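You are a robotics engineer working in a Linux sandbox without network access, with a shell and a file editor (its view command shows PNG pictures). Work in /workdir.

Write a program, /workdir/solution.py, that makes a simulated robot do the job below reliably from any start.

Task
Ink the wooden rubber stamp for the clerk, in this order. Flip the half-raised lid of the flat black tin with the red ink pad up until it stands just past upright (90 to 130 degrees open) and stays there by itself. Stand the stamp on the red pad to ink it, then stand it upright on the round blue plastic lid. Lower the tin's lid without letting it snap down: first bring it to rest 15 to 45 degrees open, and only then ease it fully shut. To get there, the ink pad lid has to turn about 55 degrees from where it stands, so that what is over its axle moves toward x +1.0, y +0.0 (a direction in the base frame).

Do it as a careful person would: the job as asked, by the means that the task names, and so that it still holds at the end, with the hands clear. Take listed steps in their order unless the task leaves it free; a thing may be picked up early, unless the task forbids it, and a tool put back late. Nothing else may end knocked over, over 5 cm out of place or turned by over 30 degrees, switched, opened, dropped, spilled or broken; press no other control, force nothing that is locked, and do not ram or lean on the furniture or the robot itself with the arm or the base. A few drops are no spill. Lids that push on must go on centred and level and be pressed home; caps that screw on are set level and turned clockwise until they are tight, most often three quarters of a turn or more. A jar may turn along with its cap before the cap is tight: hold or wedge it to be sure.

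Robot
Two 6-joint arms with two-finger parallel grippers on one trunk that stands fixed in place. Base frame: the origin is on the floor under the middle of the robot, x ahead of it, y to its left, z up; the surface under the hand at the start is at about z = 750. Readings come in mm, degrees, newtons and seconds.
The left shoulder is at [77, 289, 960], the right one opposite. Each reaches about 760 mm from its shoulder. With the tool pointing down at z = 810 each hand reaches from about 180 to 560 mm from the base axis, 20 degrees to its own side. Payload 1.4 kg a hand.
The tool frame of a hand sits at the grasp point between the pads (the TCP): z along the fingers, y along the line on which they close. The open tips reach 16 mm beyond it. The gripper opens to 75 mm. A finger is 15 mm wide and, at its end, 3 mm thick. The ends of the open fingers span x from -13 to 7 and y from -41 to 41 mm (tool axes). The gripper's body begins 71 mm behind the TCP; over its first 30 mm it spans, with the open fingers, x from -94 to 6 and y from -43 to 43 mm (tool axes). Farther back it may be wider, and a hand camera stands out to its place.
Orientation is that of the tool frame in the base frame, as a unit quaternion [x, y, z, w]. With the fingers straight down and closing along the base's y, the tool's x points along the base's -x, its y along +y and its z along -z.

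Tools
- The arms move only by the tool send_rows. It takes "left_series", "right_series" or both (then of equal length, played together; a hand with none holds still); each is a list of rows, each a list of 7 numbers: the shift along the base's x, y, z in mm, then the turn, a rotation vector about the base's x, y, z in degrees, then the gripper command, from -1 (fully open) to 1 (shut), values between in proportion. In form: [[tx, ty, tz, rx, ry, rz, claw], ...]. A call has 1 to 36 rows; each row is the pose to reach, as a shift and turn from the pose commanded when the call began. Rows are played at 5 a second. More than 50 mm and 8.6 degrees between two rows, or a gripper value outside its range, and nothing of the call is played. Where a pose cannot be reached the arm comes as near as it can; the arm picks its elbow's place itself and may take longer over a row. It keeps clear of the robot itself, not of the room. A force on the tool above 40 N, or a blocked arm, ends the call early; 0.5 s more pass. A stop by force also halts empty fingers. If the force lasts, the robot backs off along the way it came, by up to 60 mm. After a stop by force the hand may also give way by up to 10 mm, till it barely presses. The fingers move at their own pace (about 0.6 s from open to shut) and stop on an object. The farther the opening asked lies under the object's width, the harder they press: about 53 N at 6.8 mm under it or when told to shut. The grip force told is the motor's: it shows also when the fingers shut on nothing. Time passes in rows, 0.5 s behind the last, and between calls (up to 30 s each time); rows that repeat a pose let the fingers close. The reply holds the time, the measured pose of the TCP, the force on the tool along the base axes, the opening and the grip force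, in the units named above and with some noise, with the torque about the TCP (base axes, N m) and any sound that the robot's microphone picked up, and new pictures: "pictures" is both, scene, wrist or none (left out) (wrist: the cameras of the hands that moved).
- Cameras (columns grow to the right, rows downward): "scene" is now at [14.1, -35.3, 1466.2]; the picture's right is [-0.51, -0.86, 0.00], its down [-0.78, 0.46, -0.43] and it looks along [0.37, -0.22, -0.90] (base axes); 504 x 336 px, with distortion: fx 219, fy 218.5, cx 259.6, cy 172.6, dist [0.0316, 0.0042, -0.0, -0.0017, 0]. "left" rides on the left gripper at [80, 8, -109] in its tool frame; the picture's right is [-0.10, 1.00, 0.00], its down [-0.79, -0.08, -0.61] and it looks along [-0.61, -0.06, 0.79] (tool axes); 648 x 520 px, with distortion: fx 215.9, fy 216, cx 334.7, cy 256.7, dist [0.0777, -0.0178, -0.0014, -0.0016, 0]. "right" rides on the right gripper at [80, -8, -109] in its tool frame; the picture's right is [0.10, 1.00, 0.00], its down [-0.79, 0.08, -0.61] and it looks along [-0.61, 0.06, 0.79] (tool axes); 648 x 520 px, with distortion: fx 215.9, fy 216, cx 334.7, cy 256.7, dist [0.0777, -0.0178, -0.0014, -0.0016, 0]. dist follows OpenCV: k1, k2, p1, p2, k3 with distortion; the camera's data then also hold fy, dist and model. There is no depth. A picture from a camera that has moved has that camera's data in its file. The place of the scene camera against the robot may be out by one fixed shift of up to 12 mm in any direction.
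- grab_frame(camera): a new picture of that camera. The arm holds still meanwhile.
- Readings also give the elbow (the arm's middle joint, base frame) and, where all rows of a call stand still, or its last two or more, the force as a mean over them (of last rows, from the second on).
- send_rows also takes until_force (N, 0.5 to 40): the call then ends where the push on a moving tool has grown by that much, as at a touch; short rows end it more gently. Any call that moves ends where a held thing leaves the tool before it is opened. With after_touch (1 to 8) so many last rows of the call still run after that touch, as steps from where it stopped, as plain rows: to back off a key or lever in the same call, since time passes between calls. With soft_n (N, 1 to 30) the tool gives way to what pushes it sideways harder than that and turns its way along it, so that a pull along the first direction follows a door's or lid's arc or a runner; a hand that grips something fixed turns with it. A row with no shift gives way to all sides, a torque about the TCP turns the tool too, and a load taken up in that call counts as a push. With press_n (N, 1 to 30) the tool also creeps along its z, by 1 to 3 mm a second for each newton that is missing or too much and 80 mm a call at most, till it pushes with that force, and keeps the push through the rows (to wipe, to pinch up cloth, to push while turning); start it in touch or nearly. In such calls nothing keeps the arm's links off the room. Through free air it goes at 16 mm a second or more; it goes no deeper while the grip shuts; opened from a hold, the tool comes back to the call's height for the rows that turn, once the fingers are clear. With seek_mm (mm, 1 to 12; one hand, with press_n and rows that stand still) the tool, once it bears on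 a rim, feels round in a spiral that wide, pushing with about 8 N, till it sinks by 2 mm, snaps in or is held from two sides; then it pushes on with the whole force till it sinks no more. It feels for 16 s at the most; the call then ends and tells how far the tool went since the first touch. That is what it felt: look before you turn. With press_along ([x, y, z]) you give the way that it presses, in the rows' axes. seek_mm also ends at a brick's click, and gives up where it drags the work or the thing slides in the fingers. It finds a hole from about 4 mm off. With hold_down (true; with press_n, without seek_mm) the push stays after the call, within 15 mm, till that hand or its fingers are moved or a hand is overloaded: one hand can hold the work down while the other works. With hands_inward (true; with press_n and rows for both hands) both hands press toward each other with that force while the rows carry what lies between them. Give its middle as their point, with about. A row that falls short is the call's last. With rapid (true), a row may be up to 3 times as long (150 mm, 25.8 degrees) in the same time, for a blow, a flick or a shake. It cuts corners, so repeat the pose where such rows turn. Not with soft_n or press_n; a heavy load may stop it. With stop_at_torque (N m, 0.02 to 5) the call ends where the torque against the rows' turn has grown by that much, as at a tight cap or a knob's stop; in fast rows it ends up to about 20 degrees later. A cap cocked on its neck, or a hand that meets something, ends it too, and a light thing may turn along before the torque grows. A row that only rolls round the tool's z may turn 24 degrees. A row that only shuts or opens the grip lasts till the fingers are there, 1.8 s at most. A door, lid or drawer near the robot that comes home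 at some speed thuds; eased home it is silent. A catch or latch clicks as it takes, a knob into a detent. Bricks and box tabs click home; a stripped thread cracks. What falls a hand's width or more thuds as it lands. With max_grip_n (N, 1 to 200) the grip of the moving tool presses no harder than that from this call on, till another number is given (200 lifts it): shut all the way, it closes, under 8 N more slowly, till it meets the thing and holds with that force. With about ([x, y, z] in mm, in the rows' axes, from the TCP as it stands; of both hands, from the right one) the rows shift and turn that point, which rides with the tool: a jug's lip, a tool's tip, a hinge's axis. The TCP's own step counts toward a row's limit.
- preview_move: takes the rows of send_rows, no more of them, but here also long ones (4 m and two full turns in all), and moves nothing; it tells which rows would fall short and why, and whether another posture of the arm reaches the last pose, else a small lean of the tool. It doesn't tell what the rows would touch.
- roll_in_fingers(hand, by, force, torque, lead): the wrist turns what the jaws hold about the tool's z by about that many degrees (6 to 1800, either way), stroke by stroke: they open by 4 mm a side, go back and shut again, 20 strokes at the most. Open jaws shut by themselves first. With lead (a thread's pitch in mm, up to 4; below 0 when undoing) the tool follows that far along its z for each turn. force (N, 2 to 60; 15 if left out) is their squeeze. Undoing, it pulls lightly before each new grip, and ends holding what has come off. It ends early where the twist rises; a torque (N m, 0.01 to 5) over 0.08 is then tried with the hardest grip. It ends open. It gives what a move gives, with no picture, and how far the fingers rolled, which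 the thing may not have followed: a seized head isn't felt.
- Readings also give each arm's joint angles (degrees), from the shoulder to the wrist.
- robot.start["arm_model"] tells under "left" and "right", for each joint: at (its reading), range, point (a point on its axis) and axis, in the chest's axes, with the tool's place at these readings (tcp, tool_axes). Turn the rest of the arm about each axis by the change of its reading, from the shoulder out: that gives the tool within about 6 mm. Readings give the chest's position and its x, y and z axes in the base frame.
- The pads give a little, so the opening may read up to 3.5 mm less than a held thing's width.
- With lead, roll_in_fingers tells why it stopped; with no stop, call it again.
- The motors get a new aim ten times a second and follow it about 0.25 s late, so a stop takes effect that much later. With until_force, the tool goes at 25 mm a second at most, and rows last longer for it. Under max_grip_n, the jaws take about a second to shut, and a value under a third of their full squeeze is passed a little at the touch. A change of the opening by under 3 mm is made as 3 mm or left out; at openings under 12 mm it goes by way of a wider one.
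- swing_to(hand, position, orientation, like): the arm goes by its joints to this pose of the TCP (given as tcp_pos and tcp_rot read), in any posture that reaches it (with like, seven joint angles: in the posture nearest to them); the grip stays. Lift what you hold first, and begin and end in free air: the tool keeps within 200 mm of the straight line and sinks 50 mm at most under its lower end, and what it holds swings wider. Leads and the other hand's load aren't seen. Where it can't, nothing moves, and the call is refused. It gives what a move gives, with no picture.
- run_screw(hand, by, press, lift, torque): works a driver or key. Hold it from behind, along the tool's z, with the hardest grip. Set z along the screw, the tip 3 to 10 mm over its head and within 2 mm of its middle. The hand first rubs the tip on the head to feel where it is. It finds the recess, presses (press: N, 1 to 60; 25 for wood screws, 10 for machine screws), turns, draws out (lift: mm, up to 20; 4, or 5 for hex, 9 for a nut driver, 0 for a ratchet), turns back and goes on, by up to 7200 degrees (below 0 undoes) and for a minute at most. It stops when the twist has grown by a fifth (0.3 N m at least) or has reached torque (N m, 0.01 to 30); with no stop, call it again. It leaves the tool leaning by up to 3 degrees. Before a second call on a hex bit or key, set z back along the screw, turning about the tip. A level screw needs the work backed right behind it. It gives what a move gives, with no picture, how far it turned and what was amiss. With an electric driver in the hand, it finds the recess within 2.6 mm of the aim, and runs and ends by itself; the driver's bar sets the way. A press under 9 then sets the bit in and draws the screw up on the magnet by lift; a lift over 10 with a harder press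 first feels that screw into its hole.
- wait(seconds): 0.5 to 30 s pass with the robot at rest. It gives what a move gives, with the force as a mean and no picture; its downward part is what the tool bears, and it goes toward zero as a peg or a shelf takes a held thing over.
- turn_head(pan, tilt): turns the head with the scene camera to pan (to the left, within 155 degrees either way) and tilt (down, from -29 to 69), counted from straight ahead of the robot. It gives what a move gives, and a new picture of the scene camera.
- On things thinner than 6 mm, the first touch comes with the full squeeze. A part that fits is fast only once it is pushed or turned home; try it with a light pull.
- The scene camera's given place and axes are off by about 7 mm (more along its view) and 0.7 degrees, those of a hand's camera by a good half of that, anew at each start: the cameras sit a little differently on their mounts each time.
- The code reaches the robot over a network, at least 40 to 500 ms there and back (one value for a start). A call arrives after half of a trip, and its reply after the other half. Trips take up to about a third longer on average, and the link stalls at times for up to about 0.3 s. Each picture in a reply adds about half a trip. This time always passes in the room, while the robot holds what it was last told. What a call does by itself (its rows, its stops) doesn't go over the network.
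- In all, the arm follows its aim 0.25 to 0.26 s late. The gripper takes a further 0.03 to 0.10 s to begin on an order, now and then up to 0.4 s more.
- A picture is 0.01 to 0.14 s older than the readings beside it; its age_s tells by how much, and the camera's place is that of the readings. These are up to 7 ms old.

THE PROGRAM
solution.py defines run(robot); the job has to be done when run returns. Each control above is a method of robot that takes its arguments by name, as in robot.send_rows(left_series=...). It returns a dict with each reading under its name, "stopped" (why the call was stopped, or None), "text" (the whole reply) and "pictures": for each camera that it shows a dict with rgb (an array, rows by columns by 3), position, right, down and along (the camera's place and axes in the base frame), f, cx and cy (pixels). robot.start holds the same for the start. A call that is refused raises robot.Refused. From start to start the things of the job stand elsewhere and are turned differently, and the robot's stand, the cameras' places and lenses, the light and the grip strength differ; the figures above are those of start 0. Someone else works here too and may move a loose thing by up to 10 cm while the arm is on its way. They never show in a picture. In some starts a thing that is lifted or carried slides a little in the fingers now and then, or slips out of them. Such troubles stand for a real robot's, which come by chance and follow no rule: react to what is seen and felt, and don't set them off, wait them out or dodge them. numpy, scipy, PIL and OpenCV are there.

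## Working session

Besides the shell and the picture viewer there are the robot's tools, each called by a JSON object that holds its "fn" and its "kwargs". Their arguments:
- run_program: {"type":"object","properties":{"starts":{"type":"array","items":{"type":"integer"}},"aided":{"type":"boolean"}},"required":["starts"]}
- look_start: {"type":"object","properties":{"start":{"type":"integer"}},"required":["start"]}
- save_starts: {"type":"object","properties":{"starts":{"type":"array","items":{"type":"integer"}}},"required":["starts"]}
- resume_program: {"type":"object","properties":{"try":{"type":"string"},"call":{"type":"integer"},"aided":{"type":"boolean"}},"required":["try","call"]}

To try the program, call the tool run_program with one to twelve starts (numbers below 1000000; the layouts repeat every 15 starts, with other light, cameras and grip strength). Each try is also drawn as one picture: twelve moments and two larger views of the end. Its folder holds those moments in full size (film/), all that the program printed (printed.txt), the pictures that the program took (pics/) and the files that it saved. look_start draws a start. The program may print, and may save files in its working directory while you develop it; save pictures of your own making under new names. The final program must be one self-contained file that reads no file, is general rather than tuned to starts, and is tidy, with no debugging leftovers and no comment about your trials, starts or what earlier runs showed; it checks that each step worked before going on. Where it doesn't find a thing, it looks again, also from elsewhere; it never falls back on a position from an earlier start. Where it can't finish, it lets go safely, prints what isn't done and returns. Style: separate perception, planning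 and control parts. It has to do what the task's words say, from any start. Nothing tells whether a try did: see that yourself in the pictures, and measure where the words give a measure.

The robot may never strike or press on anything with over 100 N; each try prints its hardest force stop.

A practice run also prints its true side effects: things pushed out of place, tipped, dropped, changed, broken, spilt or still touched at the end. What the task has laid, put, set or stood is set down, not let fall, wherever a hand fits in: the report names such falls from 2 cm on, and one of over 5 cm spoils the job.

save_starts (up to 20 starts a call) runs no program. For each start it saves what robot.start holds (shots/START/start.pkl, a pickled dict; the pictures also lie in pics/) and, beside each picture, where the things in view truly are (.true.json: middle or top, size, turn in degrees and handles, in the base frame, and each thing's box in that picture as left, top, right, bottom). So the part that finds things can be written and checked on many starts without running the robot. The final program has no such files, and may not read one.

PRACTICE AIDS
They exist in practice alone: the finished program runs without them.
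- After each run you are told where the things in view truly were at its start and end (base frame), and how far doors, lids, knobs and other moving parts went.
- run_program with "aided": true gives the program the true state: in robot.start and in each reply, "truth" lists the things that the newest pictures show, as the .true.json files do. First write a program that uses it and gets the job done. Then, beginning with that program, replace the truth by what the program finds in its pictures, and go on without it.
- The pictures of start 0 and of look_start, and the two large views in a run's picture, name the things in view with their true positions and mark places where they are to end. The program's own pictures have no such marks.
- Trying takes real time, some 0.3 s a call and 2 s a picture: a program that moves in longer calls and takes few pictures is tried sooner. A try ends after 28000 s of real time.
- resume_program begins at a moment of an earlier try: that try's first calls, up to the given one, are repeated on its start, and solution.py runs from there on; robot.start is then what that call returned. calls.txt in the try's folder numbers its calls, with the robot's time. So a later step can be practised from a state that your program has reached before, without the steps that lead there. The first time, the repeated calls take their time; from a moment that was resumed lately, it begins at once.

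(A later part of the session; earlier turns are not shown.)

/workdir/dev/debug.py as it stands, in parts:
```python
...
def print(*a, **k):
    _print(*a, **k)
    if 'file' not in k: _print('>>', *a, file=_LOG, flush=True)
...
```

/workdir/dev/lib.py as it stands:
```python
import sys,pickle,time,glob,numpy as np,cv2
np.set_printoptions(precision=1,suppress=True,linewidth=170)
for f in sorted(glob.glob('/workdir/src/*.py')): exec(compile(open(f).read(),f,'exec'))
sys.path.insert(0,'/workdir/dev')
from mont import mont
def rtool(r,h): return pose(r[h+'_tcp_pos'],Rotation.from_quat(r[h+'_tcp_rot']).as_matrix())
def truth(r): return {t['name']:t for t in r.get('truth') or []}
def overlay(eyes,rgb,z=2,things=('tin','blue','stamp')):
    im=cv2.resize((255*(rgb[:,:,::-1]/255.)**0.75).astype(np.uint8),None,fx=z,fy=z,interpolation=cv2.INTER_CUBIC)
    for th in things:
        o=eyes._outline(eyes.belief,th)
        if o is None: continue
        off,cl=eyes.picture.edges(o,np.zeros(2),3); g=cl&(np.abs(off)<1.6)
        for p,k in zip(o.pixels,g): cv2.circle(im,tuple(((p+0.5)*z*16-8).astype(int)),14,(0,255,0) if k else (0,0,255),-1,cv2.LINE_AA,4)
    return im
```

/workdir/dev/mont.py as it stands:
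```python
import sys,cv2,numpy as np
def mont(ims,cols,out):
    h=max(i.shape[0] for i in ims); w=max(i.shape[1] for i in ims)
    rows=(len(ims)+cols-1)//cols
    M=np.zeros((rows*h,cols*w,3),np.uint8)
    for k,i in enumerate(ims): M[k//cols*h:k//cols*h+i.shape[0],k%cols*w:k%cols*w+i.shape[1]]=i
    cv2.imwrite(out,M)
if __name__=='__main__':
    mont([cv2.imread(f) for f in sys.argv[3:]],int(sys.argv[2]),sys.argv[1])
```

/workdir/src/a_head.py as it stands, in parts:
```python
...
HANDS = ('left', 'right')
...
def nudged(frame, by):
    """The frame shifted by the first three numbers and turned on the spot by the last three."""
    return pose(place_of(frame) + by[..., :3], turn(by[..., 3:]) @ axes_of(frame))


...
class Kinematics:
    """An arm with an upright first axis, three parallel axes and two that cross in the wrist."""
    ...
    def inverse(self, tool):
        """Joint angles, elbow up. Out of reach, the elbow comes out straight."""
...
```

View /workdir/runs/005_start0/film.png

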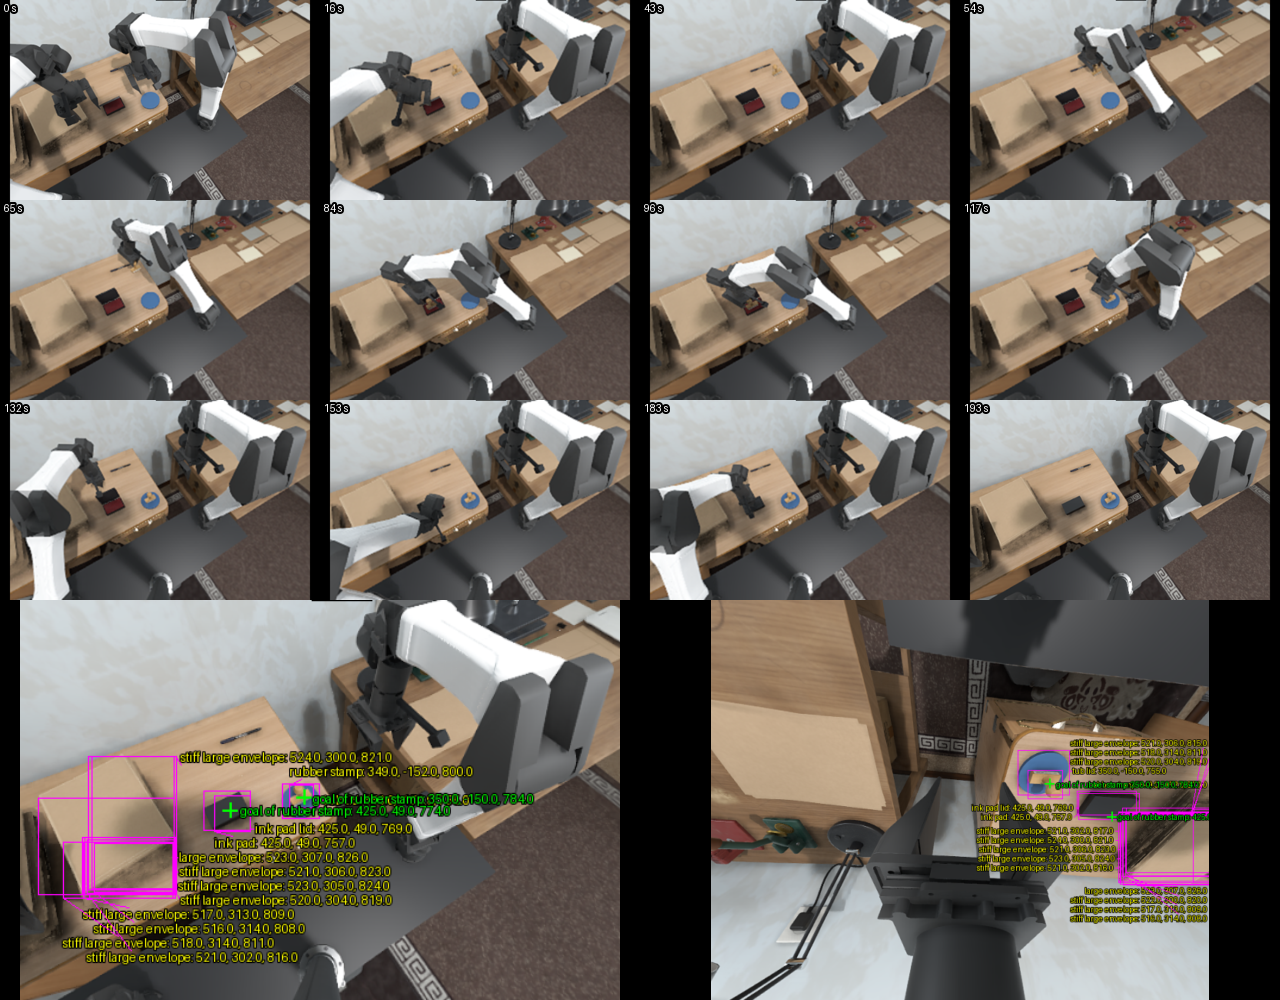

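```bash
cd /workdir && cut -c1-250 runs/005_start0/trace.txt
```

```text
[0] SEE left 0.8s ['blue', 'stamp', 'tin'] ['0.97/171/1', '0.99/152/1', '0.98/100/1', '0.94/51/1'] tab 749.8 tin [411.9  34.1  -5.4  55.2] +-1.0 blue [ 323.8 -159. ] stamp None [ 545.9 -198.4  812.8] yaw -87 tilt 0.0 
[0] SEE right 0.3s ['blue', 'stamp', 'tin'] ['0.92/133/2', '0.95/158/6', '1.00/90/3', '0.83/34/0'] tab 748.8 tin [419.3  43.2  -1.7  54.9] +-0.6 blue [ 343.4 -154.4] stamp None [ 567.  -179.9  811.9] yaw -83 tilt 0.0 
[1] 4s left follow [251.7 338.4 998.6] b0 l0 miss [-1.6  1.6  0.2  0.2  0.2 -0. ] lag [-1.6  1.6  0.2] F [2.4, -0.9, 1.5] w 75.0
[2] 8s right follow [ 541.7 -184.   897.1] b13 l30 miss [ 1.1 -1.7 -5.8 -0.1  0.2 -0.1] lag [ 1.4 -1.6 -5.8] F [-1.2, 0.0, 0.9] w 75.0
[3] SEE right 0.2s ['stamp', 'tin'] ['0.73/45/2', '-', '0.93/121/3'] tab 748.7 tin [419.3  44.2  -1.5  55.1] +-3.4 blue [ 343.4 -153.9] stamp None [ 566.6 -178.6  811.7] yaw -85 tilt 0.1 
        TRUE {'ink pad l': 54.9, 'rubber st': ([574.0, -168.0, 789.0], -83.0, 0), 'ink pad': ([420.0, 50.0, 757.0], -90.0, 0), 'tub lid': ([350.0, -150.0, 755.0], -90.0, 0)}
[4] 12s right follow [ 253.5 -340.   999.2] b0 l0 miss [-3.5 -0.  -0.5 -0.2  0.3 -0.1] lag [-3.5 -0.1 -0.6] F [3.4, -0.2, 2.9] w 75.0
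[5] 16s left follow [376.4  76.1 909.5] b-35 l15 miss [ 0.2 -1.5 -2.2  0.2  0.1 -0.2] lag [ 0.2 -1.6 -2.2] F [-7.5, 4.9, -1.2] w 75.0
[6] SEE left 0.2s ['blue', 'stamp', 'tin'] ['0.98/239/3', '0.97/91/1', '0.92/48/0'] tab 748.8 tin [418.4  45.2  -0.9  54.6] +-0.4 blue [ 344.8 -153.8] stamp None [ 568.3 -175.9  811.9] yaw -84 tilt 0.1 
        TRUE {'ink pad l': 54.9, 'rubber st': ([574.0, -168.0, 789.0], -83.0, 0), 'ink pad': ([420.0, 50.0, 757.0], -90.0, 0), 'tub lid': ([350.0, -150.0, 755.0], -90.0, 0)}
PUSH 0.1s (106,) left b0 l45
[7] 18s left grip [371.3  74.5 908.5] b-35 l15  lag [ 0.4 -1.1 -1.7] F [-0.7, 1.4, -0.1] w 0.0
[8] 20s left follow [362.7  46.9 851.9] b-1 l44 miss [ 0.5 -0.8  3.6 -0.4 -0.6  0.2] lag [ 0.4 -0.8  3.7] F [2.4, -3.1, 1.6] w 0.0
[9] SEE left 0.2s ['blue', 'stamp', 'tin'] ['0.99/312/4', '0.94/113/2', '0.90/70/1'] tab 749.0 tin [419.9  44.9  -1.2  55.1] +-0.3 blue [ 345.1 -153.9] stamp None [ 568.8 -177.1  812.7] yaw -84 tilt 0.1 
        TRUE {'ink pad l': 54.9, 'rubber st': ([574.0, -168.0, 789.0], -83.0, 0), 'ink pad': ([420.0, 50.0, 757.0], -90.0, 0), 'tub lid': ([350.0, -150.0, 755.0], -90.0, 0)}
[10] 22s left settle [366.2  44.1 857.6] b-1 l45 miss [-0.8  1.9 -1.4 -0.1  0.3 -0.2] lag [-0.4  1.1  2.2] F [2.1, -3.7, -1.3] w 0.0
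[11] 24s left follow [381.2  44.  817.1] b-1 l46 miss [-0.9  1.7 -5.9  0.5  0.6 -0. ] lag [-0.9  2.  -5.1] F [-0.8, -0.8, 0.9] w 0.0
[12] 25s left settle [380.1  45.6 810.7] b-1 l45 miss [ 0.2  0.1  0.4  0.2  0.2 -0. ] lag [-0.6  2.1 -4.6] F [0.2, -0.8, 3.5] w 0.0
[13] SEE left 0.2s ['blue', 'stamp', 'tin'] ['0.96/312/9', '0.94/92/0', '0.90/75/0'] tab 749.0 tin [420.   45.3  -0.9  55.2] +-0.4 blue [ 345.8 -153.7] stamp None [ 569.7 -176.1  812.6] yaw -84 tilt 0.1 
        TRUE {'ink pad l': 54.9, 'rubber st': ([574.0, -168.0, 789.0], -83.0, 0), 'ink pad': ([420.0, 50.0, 757.0], -90.0, 0), 'tub lid': ([350.0, -150.0, 755.0], -90.0, 0)}
[14] 26s left settle [380.6  45.2 810.8] b-1 l45 miss [-0.1  0.8  0.4  0.3 -0.1  0. ] lag [-0.7  2.8 -4.2] F [0.4, -1.0, 1.3] w 0.0
[15] 32s left follow [461.6  45.8 822.4] b-1 l45 miss [ 1.7 -1.2 -0.9  0.1  0.2 -0.1] lag [ 1.3  0.5 -3.1] F [-4.0, 3.7, 1.2] w 0.0
[15] 32s left settle [461.6  45.8 822.4] b-1 l45 miss [ 1.7 -1.2 -0.9  0.1  0.2 -0.1] lag [ 1.3  0.5 -3.1] F [-4.0, 3.7, 1.2] w 0.0
[16] 34s left follow [425.6  47.5 857.3] b-1 l44 miss [ 0.7 -2.2  9.2 -0.8 -1.   0.2] lag [ 0.7 -0.9  6.7] F [2.0, 0.2, -3.1] w 0.0
[18] SEE left 0.3s ['stamp', 'tin'] ['0.98/500/5', '0.58/15/0X', '0.91/89/0'] tab 748.7 tin [419.7  45.5  -1.  104.8] +-0.8 blue [ 345.4 -153.8] stamp None [ 569.3 -175.8  811.8] yaw -84 tilt 0.2 
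        TRUE {'ink pad l': 105.2, 'rubber st': ([574.0, -168.0, 789.0], -83.0, 0), 'ink pad': ([420.0, 50.0, 757.0], -90.0, 0), 'tub lid': ([350.0, -150.0, 755.0], -90.0, 0)}
GRASP 1.9s right b20 l20 56 tin
[19] 43s left follow [250.2 340.6 997. ] b0 l1 miss [-0.1 -0.6  1.7 -0.6 -0.5 -0.1] lag [ 0.   0.6 -0.9] F [-0.3, -0.5, -0.4] w 0.0
[20] 44s right grip [ 256.2 -341.3  998.9] b1 l0  lag [-2.3  0.1 -0.3] F [2.7, -1.7, 1.4] w 56.1
[21] 48s right follow [ 554.5 -183.3  884.3] b20 l20 miss [ 0.8  2.4 -4.6  0.1 -0.2  0.3] lag [ 1.   2.6 -4.6] F [-10.2, -2.9, -1.4] w 56.1
[22] SEE right 0.2s ['stamp', 'tin'] ['0.85/115/1', '-', '0.96/109/5'] tab 748.8 tin [420.   45.3  -0.9 105.8] +-0.5 blue [ 345.7 -153.6] stamp None [ 569.7 -175.3  811.9] yaw -84 tilt 0.2 
        TRUE {'ink pad l': 105.2, 'rubber st': ([574.0, -168.0, 789.0], -83.0, 0), 'ink pad': ([420.0, 50.0, 757.0], -90.0, 0), 'tub lid': ([350.0, -150.0, 755.0], -90.0, 0)}
[23] 50s right settle [ 556.9 -180.3  881.9] b20 l21 miss [-1.3 -0.2 -2.  -0.1  0.6 -0.1] lag [-0.2  2.4 -6.6] F [-1.3, 0.4, 2.0] w 56.1
[24] 52s right follow [ 567.9 -176.3  814.8] b20 l20 miss [-0.9 -0.  -3.9  0.   0.3 -0.1] lag [-0.8  0.9 -6.3] F [-10.6, -2.3, 1.0] w 56.1
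[25] 53s right settle [ 568.8 -176.1  812. ] b20 l20 miss [-1.8 -0.2 -1.1 -0.2  0.4 -0.1] lag [-2.5  0.7 -7.4] F [-6.2, -2.2, 1.5] w 56.1
[26] SEE right 0.1s ['stamp'] ['-', '-', '0.96/158/2'] tab 749.0 tin [420.   45.8  -0.8 105.9] +-0.5 blue [ 346.  -153.4] stamp None [ 570.  -174.9  812.2] yaw -84 tilt 0.3 
        TRUE {'ink pad l': 105.2, 'rubber st': ([574.0, -168.0, 789.0], -83.0, 0), 'ink pad': ([420.0, 50.0, 757.0], -90.0, 0), 'tub lid': ([350.0, -150.0, 755.0], -90.0, 0)}
[31] 58s right settle [ 567.1 -175.9  809.8] b20 l20 miss [ 0.3  0.1  1.4  0.1 -0.4 -0.1] lag [1.9 1.7 5.5] F [-1.3, -0.7, -1.4] w 56.1
[32] 60s right grip [ 567.2 -175.8  809.8] b20 l20  lag [1.8 1.6 5.4] F [-1.0, -0.7, 0.5] w 27.3
[34] 63s right follow [ 564.5 -176.   828.9] b20 l19 miss [ 2.9  0.4 12.6  0.3 -0.9  0. ] lag [ 2.7  1.5 12.1] F [7.1, 1.8, -2.8] w 27.3
[36] 65s right settle [ 568.6 -175.6  842. ] b20 l20 miss [-1.2 -0.  -0.4 -0.   0.   0. ] lag [ 2.6  1.7 10.5] F [2.7, 1.4, -1.2] w 27.3
[37] SEE right 0.2s ['stamp', 'tin'] ['0.91/49/2', '-', '0.84/114/1'] tab 749.1 tin [420.2  45.9  -0.7 105. ] +-0.5 blue [ 346.2 -153.4] stamp right [ 571.7 -174.5  843.4] yaw -83 tilt 1.2 [-4.6 -0.2 -0.4]
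        TRUE {'ink pad l': 105.2, 'rubber st': ([575.0, -168.0, 821.0], -83.0, 0), 'ink pad': ([420.0, 50.0, 757.0], -90.0, 0), 'tub lid': ([350.0, -150.0, 755.0], -90.0, 0)}
[38] 72s right follow [417.8  44.7 847.9] b16 l19 miss [-1.7  0.1 -6.1 -0.4  0.5 -0.4] lag [-0.7  1.6 -3. ] F [-4.3, -6.7, -0.5] w 27.3
[39] 73s right settle [415.9  46.6 844.2] b15 l19 miss [ 0.1 -1.7 -2.4 -0.3  0.2 -0.1] lag [-0.5 -0.1 -5.5] F [-0.3, -1.4, 0.7] w 27.3
[40] SEE right 0.3s ['blue', 'stamp', 'tin'] ['0.99/296/3', '0.95/38/1', '0.88/122/2'] tab 749.4 tin [419.8  46.2  -0.6 104.8] +-1.6 blue [ 346.8 -153.2] stamp right [418.8  46.1 845.9] yaw -89 tilt 1.1 [-3.8  0.  -2.5]
        TRUE {'ink pad l': 105.2, 'rubber st': ([420.0, 49.0, 822.0], -88.0, 1), 'ink pad': ([420.0, 50.0, 757.0], -90.0, 0), 'tub lid': ([350.0, -150.0, 755.0], -90.0, 0)}
[41] 75s right follow [418.1  47.  836.1] b15 l19 miss [-1.1 -1.6 -6.8  0.2  0.6 -0.1] lag [-0.5 -0.6 -6.8] F [0.8, 0.6, 1.6] w 27.3
[44] 78s right settle [416.2  44.8 828.7] b15 l18 miss [ 0.9  0.7  0.6  0.1 -0.4  0. ] lag [ 1.3  0.1 -1.9] F [-3.0, -2.8, -1.0] w 27.3
[45] 80s right press [417.8  46.7 822.8] b15 l19  lag [ 1.3  0.1 -1.9] F [-0.8, 0.7, 5.0] w 27.3
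[46] 81s right grip [417.9  46.4 820.8] b15 l19  lag [1.2 0.4 0.1] F [-0.7, -0.2, 3.0] w 56.4
[47] 84s right follow [404.8  38.3 869. ] b16 l18 miss [ 2.   4.7 20.8  0.8 -1.  -0.2] lag [ 2.4  4.7 20.6] F [0.7, 0.6, -2.4] w 56.4
[49] SEE right 0.2s ['blue', 'stamp', 'tin'] ['0.94/295/2', '0.83/60/0', '0.98/124/2'] tab 749.6 tin [421.9  45.1  -0.8 103.6] +-0.9 blue [ 348.3 -153.9] stamp None [419.7  47.9 828.7] yaw -89 tilt 0.4 
        TRUE {'ink pad l': 105.2, 'rubber st': ([420.0, 53.0, 803.0], -88.0, 0), 'ink pad': ([420.0, 50.0, 757.0], -90.0, 0), 'tub lid': ([350.0, -150.0, 755.0], -90.0, 0)}
GRASP 2.2s right b30 l20 56 blue
[50] 89s right grip [406.1  37.4 869.2] b15 l18  lag [ 2.4  4.4 20.1] F [0.4, 1.1, -1.7] w 56.4
[51] 91s right follow [405.9  37.  878.7] b29 l19 miss [ 0.9  3.4 17.9  0.8 -0.4  0.5] lag [ 1.4  3.5 17.5] F [3.4, 5.0, 0.5] w 56.4
[52] SEE right 0.2s ['stamp', 'tin'] ['0.90/272/1', '-', '0.94/104/4'] tab 749.7 tin [421.3  45.1  -0.7 106.1] +-0.8 blue [ 348. -154.] stamp None [420.   47.9 828.1] yaw 91 tilt 0.4 
        TRUE {'ink pad l': 105.2, 'rubber st': ([420.0, 53.0, 803.0], -88.0, 0), 'ink pad': ([420.0, 50.0, 757.0], -90.0, 0), 'tub lid': ([350.0, -150.0, 755.0], -90.0, 0)}
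[54] 93s right settle [406.9  41.2 893.9] b30 l20 miss [ 0.1 -0.8  2.1 -0.3  0.1 -0.2] lag [ 1.4  3.2 17.9] F [4.8, 5.2, 0.3] w 56.4
[55] 96s right follow [416.9  48.2 830.5] b30 l21 miss [ 0.6 -1.7 -3.5 -0.7  0.7  0.1] lag [ 1.7 -0.1  2.3] F [-0.1, -0.8, 2.5] w 56.4
[57] 98s right settle [417.9  45.7 825.9] b30 l20 miss [-0.4  0.8  1.1 -0.1  0.1 -0. ] lag [2.9 0.9 6.6] F [-4.4, -3.7, 0.2] w 56.4
[58] SEE right 0.2s ['stamp', 'tin'] ['0.91/308/7', '-', '0.92/138/2'] tab 749.7 tin [421.3  45.1  -0.8 105.3] +-0.8 blue [ 348.1 -153.9] stamp None [420.   47.9 827.9] yaw -89 tilt 0.3 
        TRUE {'ink pad l': 105.2, 'rubber st': ([420.0, 53.0, 803.0], -88.0, 0), 'ink pad': ([420.0, 50.0, 757.0], -90.0, 0), 'tub lid': ([350.0, -150.0, 755.0], -90.0, 0)}
[58] 98s right settle [417.3  47.8 827. ] b30 l20 miss [ 0.3 -1.2 -0.2 -0.1  0.2 -0.2] lag [2.9 0.9 6.6] F [-4.4, -3.7, 0.2] w 56.4
[59] 100s right grip [417.4  47.8 827.1] b30 l20  lag [2.8 0.9 6.5] F [-3.2, -2.3, -0.2] w 27.6
[61] 103s right follow [415.3  45.4 833.8] b30 l19 miss [ 2.2  2.3  9.8  0.8 -0.9  0. ] lag [ 4.2  3.3 16.3] F [-1.1, -1.1, -2.1] w 27.6
[63] 105s right settle [417.8  47.8 841.8] b30 l20 miss [-0.3 -0.   1.9  0.3 -0.3  0.1] lag [ 5.4  4.5 23.7] F [0.8, 2.1, -1.4] w 27.6
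[64] SEE right 0.2s ['stamp', 'tin'] ['0.94/282/3', '-', '0.86/103/0'] tab 749.8 tin [421.5  45.1  -0.8 104.6] +-0.9 blue [ 348.1 -153.9] stamp right [419.   48.3 841.9] yaw 91 tilt 2.1 [-2.4  0.   0.5]
        TRUE {'ink pad l': 105.3, 'rubber st': ([419.0, 53.0, 817.0], -88.0, 1), 'ink pad': ([420.0, 50.0, 757.0], -90.0, 0), 'tub lid': ([350.0, -150.0, 755.0], -90.0, 0)}
[65] 111s right follow [ 346.  -155.2  843. ] b30 l18 miss [ 0.   0.   1.   0.2 -0.2  0.2] lag [ 3.3  2.3 13.4] F [3.5, 2.4, 0.6] w 27.6
[65] 111s right settle [ 346.  -155.2  843. ] b30 l18 miss [ 0.   0.   1.   0.2 -0.2  0.2] lag [ 3.3  2.3 13.4] F [3.5, 2.4, 0.6] w 27.6
[66] SEE right 0.2s ['blue', 'stamp', 'tin'] ['0.97/97/1', '0.99/143/2', '0.86/105/0'] tab 749.7 tin [421.5  45.2  -0.7 105.1] +-3.3 blue [ 348.3 -154.1] stamp right [ 350.7 -153.   842.2] yaw 91 tilt 0.3 [-3.1  0.1  1.7]
        TRUE {'ink pad l': 105.3, 'rubber st': ([351.0, -150.0, 820.0], -88.0, 2), 'ink pad': ([420.0, 50.0, 757.0], -90.0, 0), 'tub lid': ([350.0, -150.0, 755.0], -90.0, 0)}
[67] 113s right follow [ 347.6 -155.2  835.1] b30 l19 miss [-2.2 -0.7 -5.3 -0.4  0.5 -0.2] lag [1.1 1.7 7.4] F [-0.1, 0.3, 0.3] w 27.6
[68] 114s right settle [ 345.5 -156.3  829.7] b30 l19 miss [-0.1  0.4  0.2 -0.1  0.4 -0.2] lag [1.  2.  7.5] F [0.5, 0.1, 1.0] w 27.6
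[69] 116s right press [ 346.1 -155.7  822.4] b30 l19  lag [1.  2.  7.5] F [-1.1, -0.2, 5.6] w 27.6
[70] 117s right grip [ 344.2 -157.1  817.9] b30 l18  lag [ 2.9  3.4 12.2] F [-0.2, 0.0, 1.0] w 55.5
[71] 120s right follow [ 333.  -164.3  878.1] b30 l17 miss [ 2.   1.1  8.9  0.3 -0.5 -0.1] lag [ 4.4  3.3 19.9] F [2.0, 0.8, -3.4] w 55.5
[73] SEE right 0.2s ['blue', 'stamp', 'tin'] ['0.97/92/0', '1.00/126/0', '0.97/104/0'] tab 749.7 tin [421.8  45.8  -0.6 104.7] +-1.4 blue [ 348.9 -153.6] stamp None [ 348.5 -154.6  823.3] yaw -88 tilt 0.2 
        TRUE {'ink pad l': 105.3, 'rubber st': ([349.0, -152.0, 800.0], -88.0, 0), 'ink pad': ([420.0, 50.0, 757.0], -90.0, 0), 'tub lid': ([350.0, -150.0, 755.0], -90.0, 0)}
PUSH 0.1s (30,) left b0 l15
[74] 125s right follow [ 249.6 -340.2  993.1] b0 l1 miss [ 0.3  0.2  6.6 -0.5 -0.2 -0.1] lag [ 2.8  2.5 17.6] F [0.2, 1.7, -1.6] w 55.5
[75] 126s left grip [249.8 340.2 996.6] b1 l1  lag [ 0.1 -0.2 -0.1] F [-0.1, -1.6, 0.3] w 0.0
[76] 131s left follow [512.3  47.2 859.8] b-1 l15 miss [-0.9 -2.4 -3.  -0.   0.   0.2] lag [-0.6 -1.2 -5.5] F [0.8, -0.9, 1.6] w 0.0
[77] SEE left 0.2s ['tin'] ['0.97/483/3', '-', '-'] tab 749.5 tin [421.8  45.9  -0.7 105.6] +-0.3 blue [ 348.9 -153.5] stamp None [ 348.6 -154.6  823.2] yaw -88 tilt 0.2 
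        TRUE {'ink pad l': 105.3, 'rubber st': ([349.0, -152.0, 800.0], -88.0, 0), 'ink pad': ([420.0, 50.0, 757.0], -90.0, 0), 'tub lid': ([350.0, -150.0, 755.0], -90.0, 0)}
[79] 133s left settle [512.5  45.  853. ] b-1 l15 miss [-0.2 -0.1  2.7 -0.1 -0.2 -0.1] lag [ 0.1 -0.9  0.9] F [9.2, -6.1, 1.1] w 0.0
[80] 135s left follow [513.7  44.6 823.8] b-0 l15 miss [-1.5  0.3 -6.   0.3  0.4 -0.3] lag [-1.2  0.8 -7.4] F [0.7, -0.2, 1.8] w 0.0
[82] 137s left settle [512.6  44.  818. ] b-1 l15 miss [-0.3  0.9 -0.2 -0.2  0.2  0.2] lag [-0.4  1.  -5. ] F [3.2, -1.7, 1.1] w 0.0
[83] SEE left 0.2s ['tin'] ['0.97/618/5', '-', '-'] tab 749.5 tin [421.6  45.9  -0.6 106.2] +-0.3 blue [ 348.9 -153.5] stamp None [ 348.5 -154.6  823.1] yaw -88 tilt 0.2 
        TRUE {'ink pad l': 105.3, 'rubber st': ([349.0, -152.0, 800.0], -88.0, 0), 'ink pad': ([420.0, 50.0, 757.0], -90.0, 0), 'tub lid': ([350.0, -150.0, 755.0], -90.0, 0)}
[83] 137s left settle [513.3  43.9 817.2] b-1 l15 miss [-0.7  1.  -0.3 -0.3 -0.4  0.3] lag [-0.4  1.  -5. ] F [3.2, -1.7, 1.1] w 0.0
[84] 144s left follow [413.7  48.4 805.7] b-1 l14 miss [ 1.4 -2.4  8.1 -0.6 -1.3  0.1] lag [ 1.1 -1.7  5. ] F [3.7, -2.8, -1.2] w 0.0
[85] 145s left settle [415.   46.3 812.1] b-1 l15 miss [ 0.1 -0.2  1.8  0.1 -0.5  0.2] lag [ 1.1 -2.   6.5] F [5.7, -3.2, -2.3] w 0.0
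[86] 147s left follow [420.7  46.4 857.6] b-1 l14 miss [ 2.9 -0.5  9.  -0.6 -0.8  0. ] lag [ 3.  -0.7  9.2] F [-0.4, -0.7, -1.7] w 0.0
[88] SEE left 0.3s ['blue', 'stamp', 'tin'] ['0.98/239/2', '0.95/127/2', '1.00/67/6'] tab 749.3 tin [421.8  47.1  -0.7  20. ] +-0.4 blue [ 349.3 -153.1] stamp None [ 348.  -155.2  824.8] yaw -89 tilt 0.5 
        TRUE {'ink pad l': 19.5, 'rubber st': ([349.0, -152.0, 800.0], -88.0, 0), 'ink pad': ([420.0, 50.0, 757.0], -90.0, 0), 'tub lid': ([350.0, -150.0, 755.0], -90.0, 0)}
PUSH 0.1s (30,) left b0 l45
[89] 151s left grip [419.7  45.9 858.4] b-1 l15  lag [ 2.7 -0.6  8.8] F [-0.8, -0.4, -2.1] w 0.0
[90] 153s left follow [341.3  46.2 824. ] b-1 l45 miss [-1.4  1.9 -3.8  0.4 -0.   0. ] lag [-1.1  1.7 -3.8] F [-0.7, 2.4, 2.6] w 0.0
[91] SEE left 0.2s ['blue', 'stamp', 'tin'] ['0.87/223/1', '0.96/87/2', '0.76/133/2'] tab 749.4 tin [421.7  47.4  -0.7  19.4] +-0.2 blue [ 349.2 -153.1] stamp None [ 348.2 -155.2  824.5] yaw -89 tilt 0.2 
        TRUE {'ink pad l': 19.5, 'rubber st': ([349.0, -152.0, 800.0], -88.0, 0), 'ink pad': ([420.0, 50.0, 757.0], -90.0, 0), 'tub lid': ([350.0, -150.0, 755.0], -90.0, 0)}
[92] 155s left settle [339.8  48.5 819.3] b-1 l45 miss [-0.2 -0.1  0.3  0.4  0.2  0.2] lag [-1.3  1.6 -3.5] F [-0.3, -0.2, 4.3] w 0.0
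[93] 157s left follow [352.8  50.2 774.2] b-1 l45 miss [ 1.8 -1.9  0.4 -0.4  0.1 -0. ] lag [ 1.6 -1.4 -0.7] F [-1.8, 2.9, 2.5] w 0.0
[94] 158s left settle [354.7  47.7 774.9] b-1 l45 miss [-0.1  0.6 -0.3 -0.1  0.3 -0. ] lag [ 1.5 -0.8 -1.1] F [-1.2, 2.0, 0.9] w 0.0
[95] SEE left 0.2s ['blue', 'stamp', 'tin'] ['0.76/167/4', '0.94/78/1', '0.84/109/2'] tab 749.5 tin [421.7  47.3  -0.8  19.3] +-0.2 blue [ 349.1 -153. ] stamp None [ 348.3 -155.3  824.4] yaw -89 tilt 0.1 
        TRUE {'ink pad l': 19.5, 'rubber st': ([349.0, -152.0, 800.0], -88.0, 0), 'ink pad': ([420.0, 50.0, 757.0], -90.0, 0), 'tub lid': ([350.0, -150.0, 755.0], -90.0, 0)}
[95] 158s left settle [354.2  46.4 774.1] b-1 l45 miss [ 0.3  1.8  0.4 -0.2  0.3  0.2] lag [ 1.5 -0.8 -1.1] F [-1.2, 2.0, 0.9] w 0.0
[96] 161s left follow [379.3  50.3 781. ] b-1 l44 miss [ 3.4 -2.5  7.3 -0.7 -0.6 -0.2] lag [ 4.1 -2.7  6.3] F [-1.2, 0.2, -3.1] w 0.0
[97] 162s left settle [383.2  47.8 788. ] b-1 l45 miss [-0.5  0.   0.3 -0.5 -0.4 -0.2] lag [ 3.6 -2.6  6.6] F [-0.7, 0.3, -3.2] w 0.0
[98] 165s left follow [346.5  49.2 829.3] b-1 l45 miss [-0.9 -0.9  4.  -0.1 -0.2  0.1] lag [ 0.8 -2.   5.6] F [0.4, -0.3, -2.9] w 0.0
[100] SEE left 0.2s ['blue', 'stamp', 'tin'] ['0.90/231/3', '0.98/90/1', '0.79/118/0'] tab 749.5 tin [426.3  46.2  -0.2  26.9] +-0.2 blue [ 349.1 -153.1] stamp None [ 348.3 -155.3  824.5] yaw -89 tilt 0.2 
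        TRUE {'ink pad l': 27.1, 'rubber st': ([349.0, -152.0, 800.0], -88.0, 0), 'ink pad': ([425.0, 49.0, 757.0], -90.0, 0), 'tub lid': ([350.0, -150.0, 755.0], -90.0, 0)}
PUSH 0.1s (0,) left b0 l10
[101] 169s left grip [347.   50.2 829.9] b-1 l45  lag [ 0.7 -1.7  5.3] F [1.0, -0.4, -2.4] w 0.0
[102] 171s left follow [427.8  44.4 869.7] b-0 l10 miss [-1.   1.7 -5.4  0.3  0.4 -0.1] lag [ 0.9  0.7 -3.9] F [-0.3, -0.1, 1.0] w 0.0
[103] SEE left 0.2s ['blue', 'stamp', 'tin'] ['0.91/215/1', '0.95/123/1', '0.79/81/1'] tab 749.5 tin [426.   46.1  -0.2  27.4] +-0.4 blue [ 349.1 -152.9] stamp None [ 348.4 -155.3  824.4] yaw -89 tilt 0.2 
        TRUE {'ink pad l': 27.1, 'rubber st': ([349.0, -152.0, 800.0], -88.0, 0), 'ink pad': ([425.0, 49.0, 757.0], -90.0, 0), 'tub lid': ([350.0, -150.0, 755.0], -90.0, 0)}
[105] 174s left settle [427.5  47.2 862.7] b-0 l10 miss [-0.5 -1.2  1.9  0.2 -0.1 -0. ] lag [-1.3  1.  -4.8] F [-4.7, 2.8, 0.4] w 0.0
[106] 176s left follow [429.   44.4 832.3] b-0 l10 miss [-2.   1.7 -5.7  0.4  0.5  0. ] lag [-1.2  1.4 -6.4] F [-2.2, 1.6, 0.6] w 0.0
[107] 176s left settle [427.2  46.2 825.7] b-0 l10 miss [-0.2 -0.2  1.   0.3  0.3 -0. ] lag [-1.4  1.2 -5.5] F [1.7, -0.9, 1.1] w 0.0
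[108] SEE left 0.2s ['blue', 'stamp', 'tin'] ['0.96/266/1', '0.97/119/0', '1.00/36/1'] tab 749.4 tin [425.9  46.1  -0.2  27.3] +-0.2 blue [ 349.1 -152.9] stamp None [ 348.4 -155.4  824.4] yaw -89 tilt 0.2 
        TRUE {'ink pad l': 27.1, 'rubber st': ([349.0, -152.0, 800.0], -88.0, 0), 'ink pad': ([425.0, 49.0, 757.0], -90.0, 0), 'tub lid': ([350.0, -150.0, 755.0], -90.0, 0)}
[108] 176s left settle [427.5  46.9 825.5] b-0 l10 miss [-0.7 -0.9  1.   0.3  0.3 -0.1] lag [-1.4  1.2 -5.5] F [1.7, -0.9, 1.1] w 0.0
   !! 109 send_rows ['heard: thud']
[109] 183s left follow [410.4  45.7 788.6] b-0 l10 miss [-2.4  0.4 -3.2  0.4  0.2 -0.1] lag [-2.9  0.9 -6.7] F [0.3, -0.4, 1.2] w 0.0
[110] 185s left press [410.4  45.5 787.6] b-0 l10  lag [-2.9  0.9 -6.7] F [0.8, -0.4, 5.3] w 0.0
[111] 187s left follow [404.7  49.7 821.2] b-0 l9 miss [ 3.3 -3.6 19.2 -0.7 -1.3  0.1] lag [ 2.6 -3.2 16.1] F [-2.2, 1.0, -2.2] w 0.0
[112] SEE left 0.2s ['blue', 'stamp', 'tin'] ['0.98/155/1', '0.97/127/7', '0.98/53/1'] tab 749.4 tin [426.2  45.7  -0.3   0.7] +-0.7 blue [ 349.2 -152.9] stamp None [ 348.5 -155.5  824.4] yaw 91 tilt 0.1 
        TRUE {'ink pad l': -0.0, 'rubber st': ([349.0, -152.0, 800.0], -88.0, 0), 'ink pad': ([425.0, 49.0, 757.0], -90.0, 0), 'tub lid': ([350.0, -150.0, 755.0], -90.0, 0)}
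>> Done.
[113] 192s left follow [250.7 341.3 989.4] b-0 l1 miss [-0.6 -1.4 10.  -0.8 -0.7  0.1] lag [-1.3 -0.8  6.5] F [2.5, -0.5, 2.3] w 0.0
[114] 193s right follow [ 249.5 -340.9  992.5] b0 l1 miss [ 0.5  0.9  6.9 -0.5 -0.6 -0.2] lag [ 3.   3.1 17.9] F [-0.3, -0.2, -2.0] w 55.5
```

```bash
cd /workdir && cat > dev/lag.py <<'EOF'
exec(open('/workdir/dev/lib.py').read())
np.set_printoptions(precision=2,suppress=True,linewidth=170)
def series(path,h):
    st,calls,_=pickle.load(open(path,'rb')); K=Kinematics(st,h); aim=rtool(st,h); out=[]
    for n,(name,kw,r) in enumerate(calls,1):
        if name=='send_rows' and h+'_series' in kw:
            if 'press_n' in kw or r['stopped']: break
            rows=np.array(kw[h+'_series'])[:,:6]; aims=nudged(aim,rows); aim=aims[-1]
            out.append((n,K.inverse(aims),K.inverse(rtool(r,h)),r))
    return K,K.inverse(rtool(st,h)),out
if __name__=='__main__':
  for h in HANDS:
    K,q,out=series(sys.argv[1],h); qa=q; print(h)
    for n,A,qr,r in out:
        print(n,'moved',qr-q,' lag',A[-1]-qr,' q',qr[1:4].round()); q=qr
EOF
python dev/lag.py runs/005_start0/log.pkl; python - <<'EOF'
import pickle
L=pickle.load(open('/workdir/runs/003_start0/log.pkl','rb'))
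for t,r in L:
    if 'heard' in r['text']: print(t, [l for l in r['text'].split('\n') if 'heard' in l])
EOF
```

```text
left
1 moved [-40.14 -26.76  23.71   1.63   2.52 -43.62]  lag [-0.26 -0.15  0.11  0.19  0.25 -0.31]  q [ -9. 107.  79.]
5 moved [ 45.26  29.68 -13.46 -31.24   0.43   9.86]  lag [ 0.2   0.48 -0.17 -0.14  0.07 -0.01]  q [21. 94. 48.]
7 moved [ 0.08  0.06  0.04 -0.09  0.01 -0.03]  lag [ 0.12  0.42 -0.21 -0.05  0.07  0.02]  q [21. 94. 48.]
8 moved [ 13.98  -4.82  29.08 -40.85  33.37  37.64]  lag [ 0.13 -0.53  0.05 -0.06  0.34  0.24]  q [ 16. 123.   7.]
10 moved [-0.24 -1.24  0.05  0.1  -0.11  0.16]  lag [-0.09 -0.65  0.41 -0.11 -0.08 -0.01]  q [ 15. 123.   7.]
11 moved [ -2.03   7.27   1.75 -10.78  -1.4   -2.03]  lag [-0.15  0.66  0.14 -0.15 -0.18 -0.04]  q [ 22. 125.  -3.]
12 moved [-0.05  0.88  0.27 -0.6  -0.06  0.04]  lag [-0.21  0.64 -0.01  0.07 -0.25 -0.13]  q [ 23. 125.  -4.]
14 moved [-0.29 -0.02  0.12  0.06 -0.24  0.1 ]  lag [-0.16  0.55  0.08  0.1   0.03 -0.27]  q [ 23. 125.  -4.]
15 moved [ -8.59   7.6  -15.11   3.39  -4.62  -8.08]  lag [-0.18  0.74 -0.7   0.49 -0.16 -0.31]  q [ 31. 110.  -1.]
16 moved [ 3.26 -8.65  2.97  8.55  1.62  2.79]  lag [ 0.12 -0.86 -0.09  0.22  0.3   0.12]  q [ 22. 113.   8.]
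19 moved [-50.69 -32.7   -3.67  70.96 -27.9  -40.12]  lag [-0.27 -0.12  0.26 -0.29 -0.2  -0.4 ]  q [-10. 109.  79.]
75 moved [-0.31  0.    0.17 -0.17 -0.12 -0.19]  lag [ 0.03 -0.12  0.09 -0.12 -0.08 -0.2 ]  q [-10. 110.  79.]
76 moved [ 38.24  67.71 -64.71 -16.25   7.21  35.81]  lag [ 0.18  0.84 -0.38  0.05  0.17  0.26]  q [57. 45. 62.]
78 moved [ 0.25  0.15  2.03 -1.71  0.1   0.28]  lag [ 0.06  0.39 -0.31 -0.01  0.03  0.05]  q [57. 47. 61.]
79 moved [-0.17 -0.07 -0.07 -0.1  -0.19 -0.16]  lag [ 0.1   0.12 -0.41  0.23  0.08  0.02]  q [57. 47. 61.]
80 moved [-0.08  0.24  6.27 -7.19 -0.02  0.09]  lag [ 0.06  0.92 -0.12 -0.07  0.14 -0.29]  q [58. 53. 53.]
81 moved [ 0.05  0.48  1.05 -0.85  0.01 -0.12]  lag [ 0.08  0.82 -0.52  0.13  0.17 -0.32]  q [58. 54. 53.]
82 moved [ 0.19  0.17 -0.97  0.54  0.27 -0.22]  lag [-0.08  0.71 -0.26  0.08 -0.07 -0.15]  q [58. 53. 53.]
84 moved [  6.27 -18.58  36.77 -16.29   1.17   6.42]  lag [ 0.19 -0.86  0.34 -0.4   0.29  0.17]  q [40. 90. 37.]
85 moved [ 0.1  -1.03  0.25 -0.27 -0.09 -0.  ]  lag [ 0.34 -0.96  0.17 -0.13  0.68  0.45]  q [39. 90. 37.]
86 moved [-0.25 -2.19 -7.44 10.26  0.33 -0.11]  lag [-0.09 -0.89 -0.6   0.42  0.19 -0.08]  q [36. 83. 47.]
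89 moved [ 0.01 -0.04 -0.01 -0.04  0.07 -0.01]  lag [-0.1  -0.85 -0.59  0.46  0.12 -0.07]  q [36. 83. 47.]
90 moved [ 17.67 -19.24  47.93 -47.66  25.49   8.92]  lag [ 0.19  0.54  0.46 -0.66  0.52  0.03]  q [ 17. 131.  -1.]
92 moved [ 0.19  0.34  0.58 -0.83  0.07  0.08]  lag [ 0.29  0.68 -0.02  0.19  0.71  0.28]  q [ 17. 131.  -2.]
93 moved [ -1.95   9.87   0.17 -10.49  -0.57  -2.05]  lag [-0.04  0.46 -0.52  0.03  0.05  0.03]  q [ 27. 132. -12.]
94 moved [ 0.02  0.23 -0.48 -0.11  0.05 -0.01]  lag [-0.22  0.4  -0.51  0.21 -0.29 -0.02]  q [ 28. 131. -12.]
96 moved [-3.9   0.54 -3.99  2.48 -2.2  -3.36]  lag [-0.23 -0.62 -0.67  0.4  -0.17 -0.32]  q [ 28. 127. -10.]
97 moved [-0.19 -0.67 -1.19  1.56 -0.07 -0.15]  lag [-0.22 -0.85 -0.03 -0.57 -0.29 -0.48]  q [ 27. 126.  -8.]
98 moved [  4.81 -11.09   3.44   9.8    2.29   4.68]  lag [ 0.15 -0.67 -0.46  0.67  0.21  0.11]  q [ 16. 129.   2.]
101 moved [ 0.02  0.01 -0.1   0.11  0.01  0.02]  lag [ 0.13 -0.68 -0.36  0.57  0.2   0.09]  q [ 16. 129.   2.]
102 moved [-18.23  24.38 -56.71  54.23 -28.4   -8.2 ]  lag [-0.16  0.48  0.07 -0.34 -0.11 -0.25]  q [41. 72. 56.]
104 moved [-0.25 -0.    0.98 -1.1   0.03 -0.15]  lag [-0.24  0.62  0.48 -0.42 -0.3  -0.51]  q [41. 73. 55.]
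105 moved [-0.33  0.22  0.71 -0.41 -0.46 -0.48]  lag [ 0.01  0.5   0.24 -0.13 -0.01 -0.28]  q [41. 74. 54.]
106 moved [ 0.19  1.96  3.77 -6.32  0.16  0.13]  lag [-0.04  0.69  0.3  -0.35  0.02 -0.15]  q [43. 78. 48.]
107 moved [-0.08  0.17  1.3  -1.22 -0.04 -0.06]  lag [ 0.03  0.87 -0.24  0.26  0.13 -0.1 ]  q [43. 79. 47.]
109 moved [ 1.32  0.73  7.89 -8.4   0.09  1.33]  lag [ 0.23  0.86  0.12 -0.12  0.27 -0.  ]  q [44. 87. 38.]
right
2 moved [-14.36  20.46 -10.22 -42.94   0.82 -32.4 ]  lag [-0.21  0.68  0.18 -0.64 -0.02 -0.11]  q [33. 82. 31.]
4 moved [-23.16 -41.01  25.53  45.74   0.58  -9.5 ]  lag [-0.02 -0.46  0.58  0.19  0.22  0.11]  q [ -8. 108.  77.]
20 moved [ 0.18 -0.21  0.28 -0.01  0.36  0.06]  lag [-0.2  -0.24  0.3   0.2  -0.14  0.05]  q [ -8. 108.  77.]
21 moved [ 22.44  54.93 -48.68 -25.76  -2.08   4.13]  lag [ 0.22  0.32  0.5  -1.01 -0.09 -0.04]  q [47. 60. 51.]
23 moved [ 0.44  0.23  0.38 -1.33 -0.25 -0.12]  lag [ 0.26  0.82 -0.04 -0.31  0.02  0.17]  q [47. 60. 50.]
24 moved [ 0.25  7.26  2.09 -8.98  0.19  0.23]  lag [ 0.08  0.74 -0.03 -0.28 -0.09  0.14]  q [54. 62. 41.]
25 moved [-0.08  0.33  0.06 -0.52 -0.25 -0.03]  lag [ 0.15  0.73  0.19 -0.15  0.09  0.24]  q [55. 62. 40.]
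27 moved [0.01 0.1  0.78 0.06 0.11 0.26]  lag [ 0.16  0.19  0.64 -0.67  0.14  0.06]  q [55. 63. 41.]
28 moved [-0.   -0.    0.29 -0.28 -0.   -0.  ]  lag [ 0.17 -0.15  0.4  -0.5   0.22 -0.07]  q [55. 63. 40.]
29 moved [ 0.07 -0.15 -0.03  0.07  0.25 -0.  ]  lag [ 0.11 -0.34  0.19 -0.4   0.05 -0.2 ]  q [55. 63. 40.]
30 moved [-0.09  0.15 -0.51  0.37 -0.19 -0.28]  lag [ 0.16 -0.7   0.54 -0.72  0.11 -0.04]  q [55. 63. 41.]
31 moved [ 0.04  0.02 -0.08  0.06  0.02  0.04]  lag [ 0.16 -1.07  0.96 -1.1   0.13  0.03]  q [55. 62. 41.]
32 moved [ 0.01 -0.1   0.18 -0.2   0.01  0.01]  lag [ 0.15 -0.97  0.78 -0.9   0.12  0.02]  q [55. 63. 41.]
34 moved [ 0.06 -0.97 -2.78  4.68  0.08  0.06]  lag [ 0.07 -1.02 -0.67  0.59 -0.01  0.03]  q [54. 60. 45.]
35 moved [-0.03 -0.26 -1.56  1.59  0.02  0.08]  lag [ 0.05 -1.19  0.01 -0.43 -0.1  -0.11]  q [53. 58. 47.]
36 moved [-0.06 -0.34 -0.18 -0.18 -0.12 -0.17]  lag [ 0.08 -1.32  0.33 -0.48 -0.07 -0.05]  q [53. 58. 47.]
38 moved [31.24 -5.53  8.03  0.26 11.77 33.96]  lag [ 0.3   0.46 -0.14 -0.14  0.47  0.54]  q [48. 66. 47.]
39 moved [ 0.29  0.51 -0.09 -0.07  0.11  0.67]  lag [ 0.17  0.6   0.13 -0.31  0.48  0.36]  q [48. 66. 47.]
41 moved [-0.18  0.34  0.82 -1.77 -0.46 -0.05]  lag [-0.06  0.24  1.13 -1.3  -0.16  0.1 ]  q [48. 67. 45.]
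42 moved [-0.14  0.05  2.01 -2.03 -0.36 -0.07]  lag [-0.1   0.42  0.28 -0.44 -0.24  0.16]  q [48. 69. 43.]
43 moved [ 0.02  0.   -0.02  0.05 -0.13  0.16]  lag [-0.17  0.56 -0.49  0.35 -0.25  0.06]  q [48. 69. 43.]
44 moved [-0.16  0.28 -0.93  1.18 -0.29 -0.04]  lag [-0.1   0.43 -0.34 -0.02 -0.01  0.02]  q [49. 68. 44.]
```

```bash
cd /workdir && cat > solution.py <<'EOF'
import numpy as np
def run(robot):
    def go(dz, n, dx=0.0):
        r = robot.send_rows(left_series=[[dx*k/n,0,dz*k/n,0,0,0,1] for k in range(1,n+1)], pictures='wrist')
        t = {t['name']: t for t in r['truth']}
        print(r['left_tcp_pos'], r['left_ft_force'], t['ink pad lid']['now'], t['ink pad']['centre'], [l for l in r['text'].split('\n') if 'heard' in l])
    go(-24, 12, -12)
    for i in range(12): go(-2, 4, -0.4)
EOF
```

```text
(no output)
```

{"fn": "resume_program", "kwargs": {"try": "005_start0", "call": 108, "aided": true}}

```text
start 0: the program ran to its end; ended at 197 s after 13 calls; force stops 0; side effects: ink pad lid is still touched; picture: runs/006_start0/film.png
truly, at the start (base frame, mm): ink pad lid middle [441.0, 50.0, 796.0], turned to 54.9 degrees (shut 0.0, open 180.0); rubber stamp middle [574.0, -168.0, 789.0], turned -83.0 degrees; ink pad middle [420.0, 50.0, 757.0], turned -90.0 degrees; tub lid middle [350.0, -150.0, 755.0], turned -90.0 degrees; stiff large envelope middle [522.0, 300.0, 820.0], turned -82.0 degrees; stiff large envelope middle [524.0, 300.0, 821.0], turned -82.0 degrees; stiff large envelope middle [523.0, 305.0, 824.0], turned -82.0 degrees; large envelope middle [523.0, 307.0, 826.0], its own corners [[355.0, 384.0, 826.0], [389.0, 178.0, 826.0], [691.0, 229.0, 826.0], [656.0, 435.0, 826.0]], 100% lying open;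 stiff large envelope middle [521.0, 306.0, 823.0], turned -82.0 degrees; stiff large envelope middle [520.0, 304.0, 819.0], turned -82.0 degrees; stiff large envelope middle [521.0, 302.0, 817.0], turned -82.0 degrees; stiff large envelope middle [521.0, 302.0, 816.0], turned -82.0 degrees; large envelope middle [529.0, 305.0, 827.0], its own corners [[361.0, 383.0, 829.0], [396.0, 177.0, 827.0], [697.0, 227.0, 829.0], [663.0, 433.0, 826.0]], 100% lying open; stiff large envelope middle [521.0, 306.0, 815.0], turned -82.0 degrees; stiff large envelope middle [521.0, 306.0, 813.0], turned -82.0 degrees; stiff large envelope middle [517.0, 313.0, 809.0], turned -82.0 degrees
truly, at the end (base frame, mm): ink pad lid middle [425.0, 49.0, 769.0], turned to -0.0 degrees (shut 0.0, open 180.0); rubber stamp middle [349.0, -152.0, 800.0], turned -88.0 degrees; ink pad middle [425.0, 49.0, 757.0], turned -90.0 degrees; tub lid middle [350.0, -150.0, 755.0], turned -90.0 degrees; desk drawer middle [431.0, -33.0, 613.0], slid to 21.0 (shut 0.0, open 320.0); pen cap middle [666.0, -43.0, 756.0], turned -4.0 degrees; stiff large envelope middle [522.0, 300.0, 820.0], turned -82.0 degrees; stiff large envelope middle [524.0, 300.0, 821.0], turned -82.0 degrees; stiff large envelope middle [521.0, 302.0, 816.0], turned -82.0 degrees; stiff large envelope middle [521.0, 302.0, 817.0], turned -82.0 degrees; stiff large envelope middle [520.0, 304.0, 819.0], turned -82.0 degrees; stiff large envelope middle [521.0, 306.0, 813.0], turned -82.0 degrees; stiff large envelope middle [514.0, 310.0, 797.0], turned -84.0 degrees; stiff large envelope middle [513.0, 310.0, 796.0], turned -84.0 degrees; stiff large envelope middle [521.0, 306.0, 815.0], turned -82.0 degrees; stiff large envelope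 middle [514.0, 311.0, 793.0], turned -83.0 degrees
truly, parts that move: ink pad lid turns from 0 (shut) to 180 (open) degrees: 54.9 at the start, -0 to 105.3 on the way, -0 at the end; desk drawer slides from 0 (shut) to 320 (open) mm: 21 at the start, 21 to 21 on the way, 21 at the end
[416.2, 44.3, 803.7] [1.3, -1.3, 1.4] 15.3 [425.0, 49.0, 757.0] []
[415.3, 43.6, 801.9] [2.6, -1.7, 0.7] 13.2 [425.0, 49.0, 757.0] []
[415.0, 43.9, 800.5] [-0.3, 0.8, 1.2] 11.7 [425.0, 49.0, 757.0] []
[414.6, 44.2, 798.4] [-0.9, 0.6, 2.4] 9.3 [425.0, 49.0, 757.0] []
[414.3, 43.6, 796.5] [0.0, -0.7, 2.0] 7.6 [425.0, 49.0, 757.0] []
[414.3, 43.2, 794.8] [0.4, -0.1, 1.1] 5.7 [425.0, 49.0, 757.0] []
[413.8, 43.7, 792.8] [-0.2, 1.3, 0.8] 3.5 [425.0, 49.0, 757.0] []
[413.6, 43.8, 791.2] [1.0, 0.0, 2.1] 1.5 [425.0, 49.0, 757.0] []
[413.1, 43.7, 789.4] [-0.9, -0.4, 4.1] -0.0 [425.0, 49.0, 757.0] ['heard: thud']
[413.1, 43.7, 789.4] [0.2, -0.1, 3.8] -0.0 [425.0, 49.0, 757.0] []
[413.0, 43.5, 789.3] [2.5, -0.2, 4.8] -0.0 [425.0, 49.0, 757.0] []
[413.0, 43.4, 789.1] [1.0, 0.1, 5.9] -0.0 [425.0, 49.0, 757.0] []
[413.0, 43.3, 789.0] [3.9, -0.9, 6.4] -0.0 [425.0, 49.0, 757.0] []
```

```bash
cd /workdir && cat > solution.py <<'EOF'
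import numpy as np
def run(robot):
    def go(dz, n, dx=0.0):
        r = robot.send_rows(left_series=[[dx*k/n,0,dz*k/n,0,0,0,1] for k in range(1,n+1)], pictures='wrist')
        t = {t['name']: t for t in r['truth']}
        print(r['left_tcp_pos'], r['left_ft_force'], t['ink pad lid']['now'], [l for l in r['text'].split('\n') if 'heard' in l])
    go(-24, 12, -12)
    go(-12, 12, -2.4)
    for i in range(16): go(-0.4, 4, -0.08)
EOF
```

```text
(no output)
```

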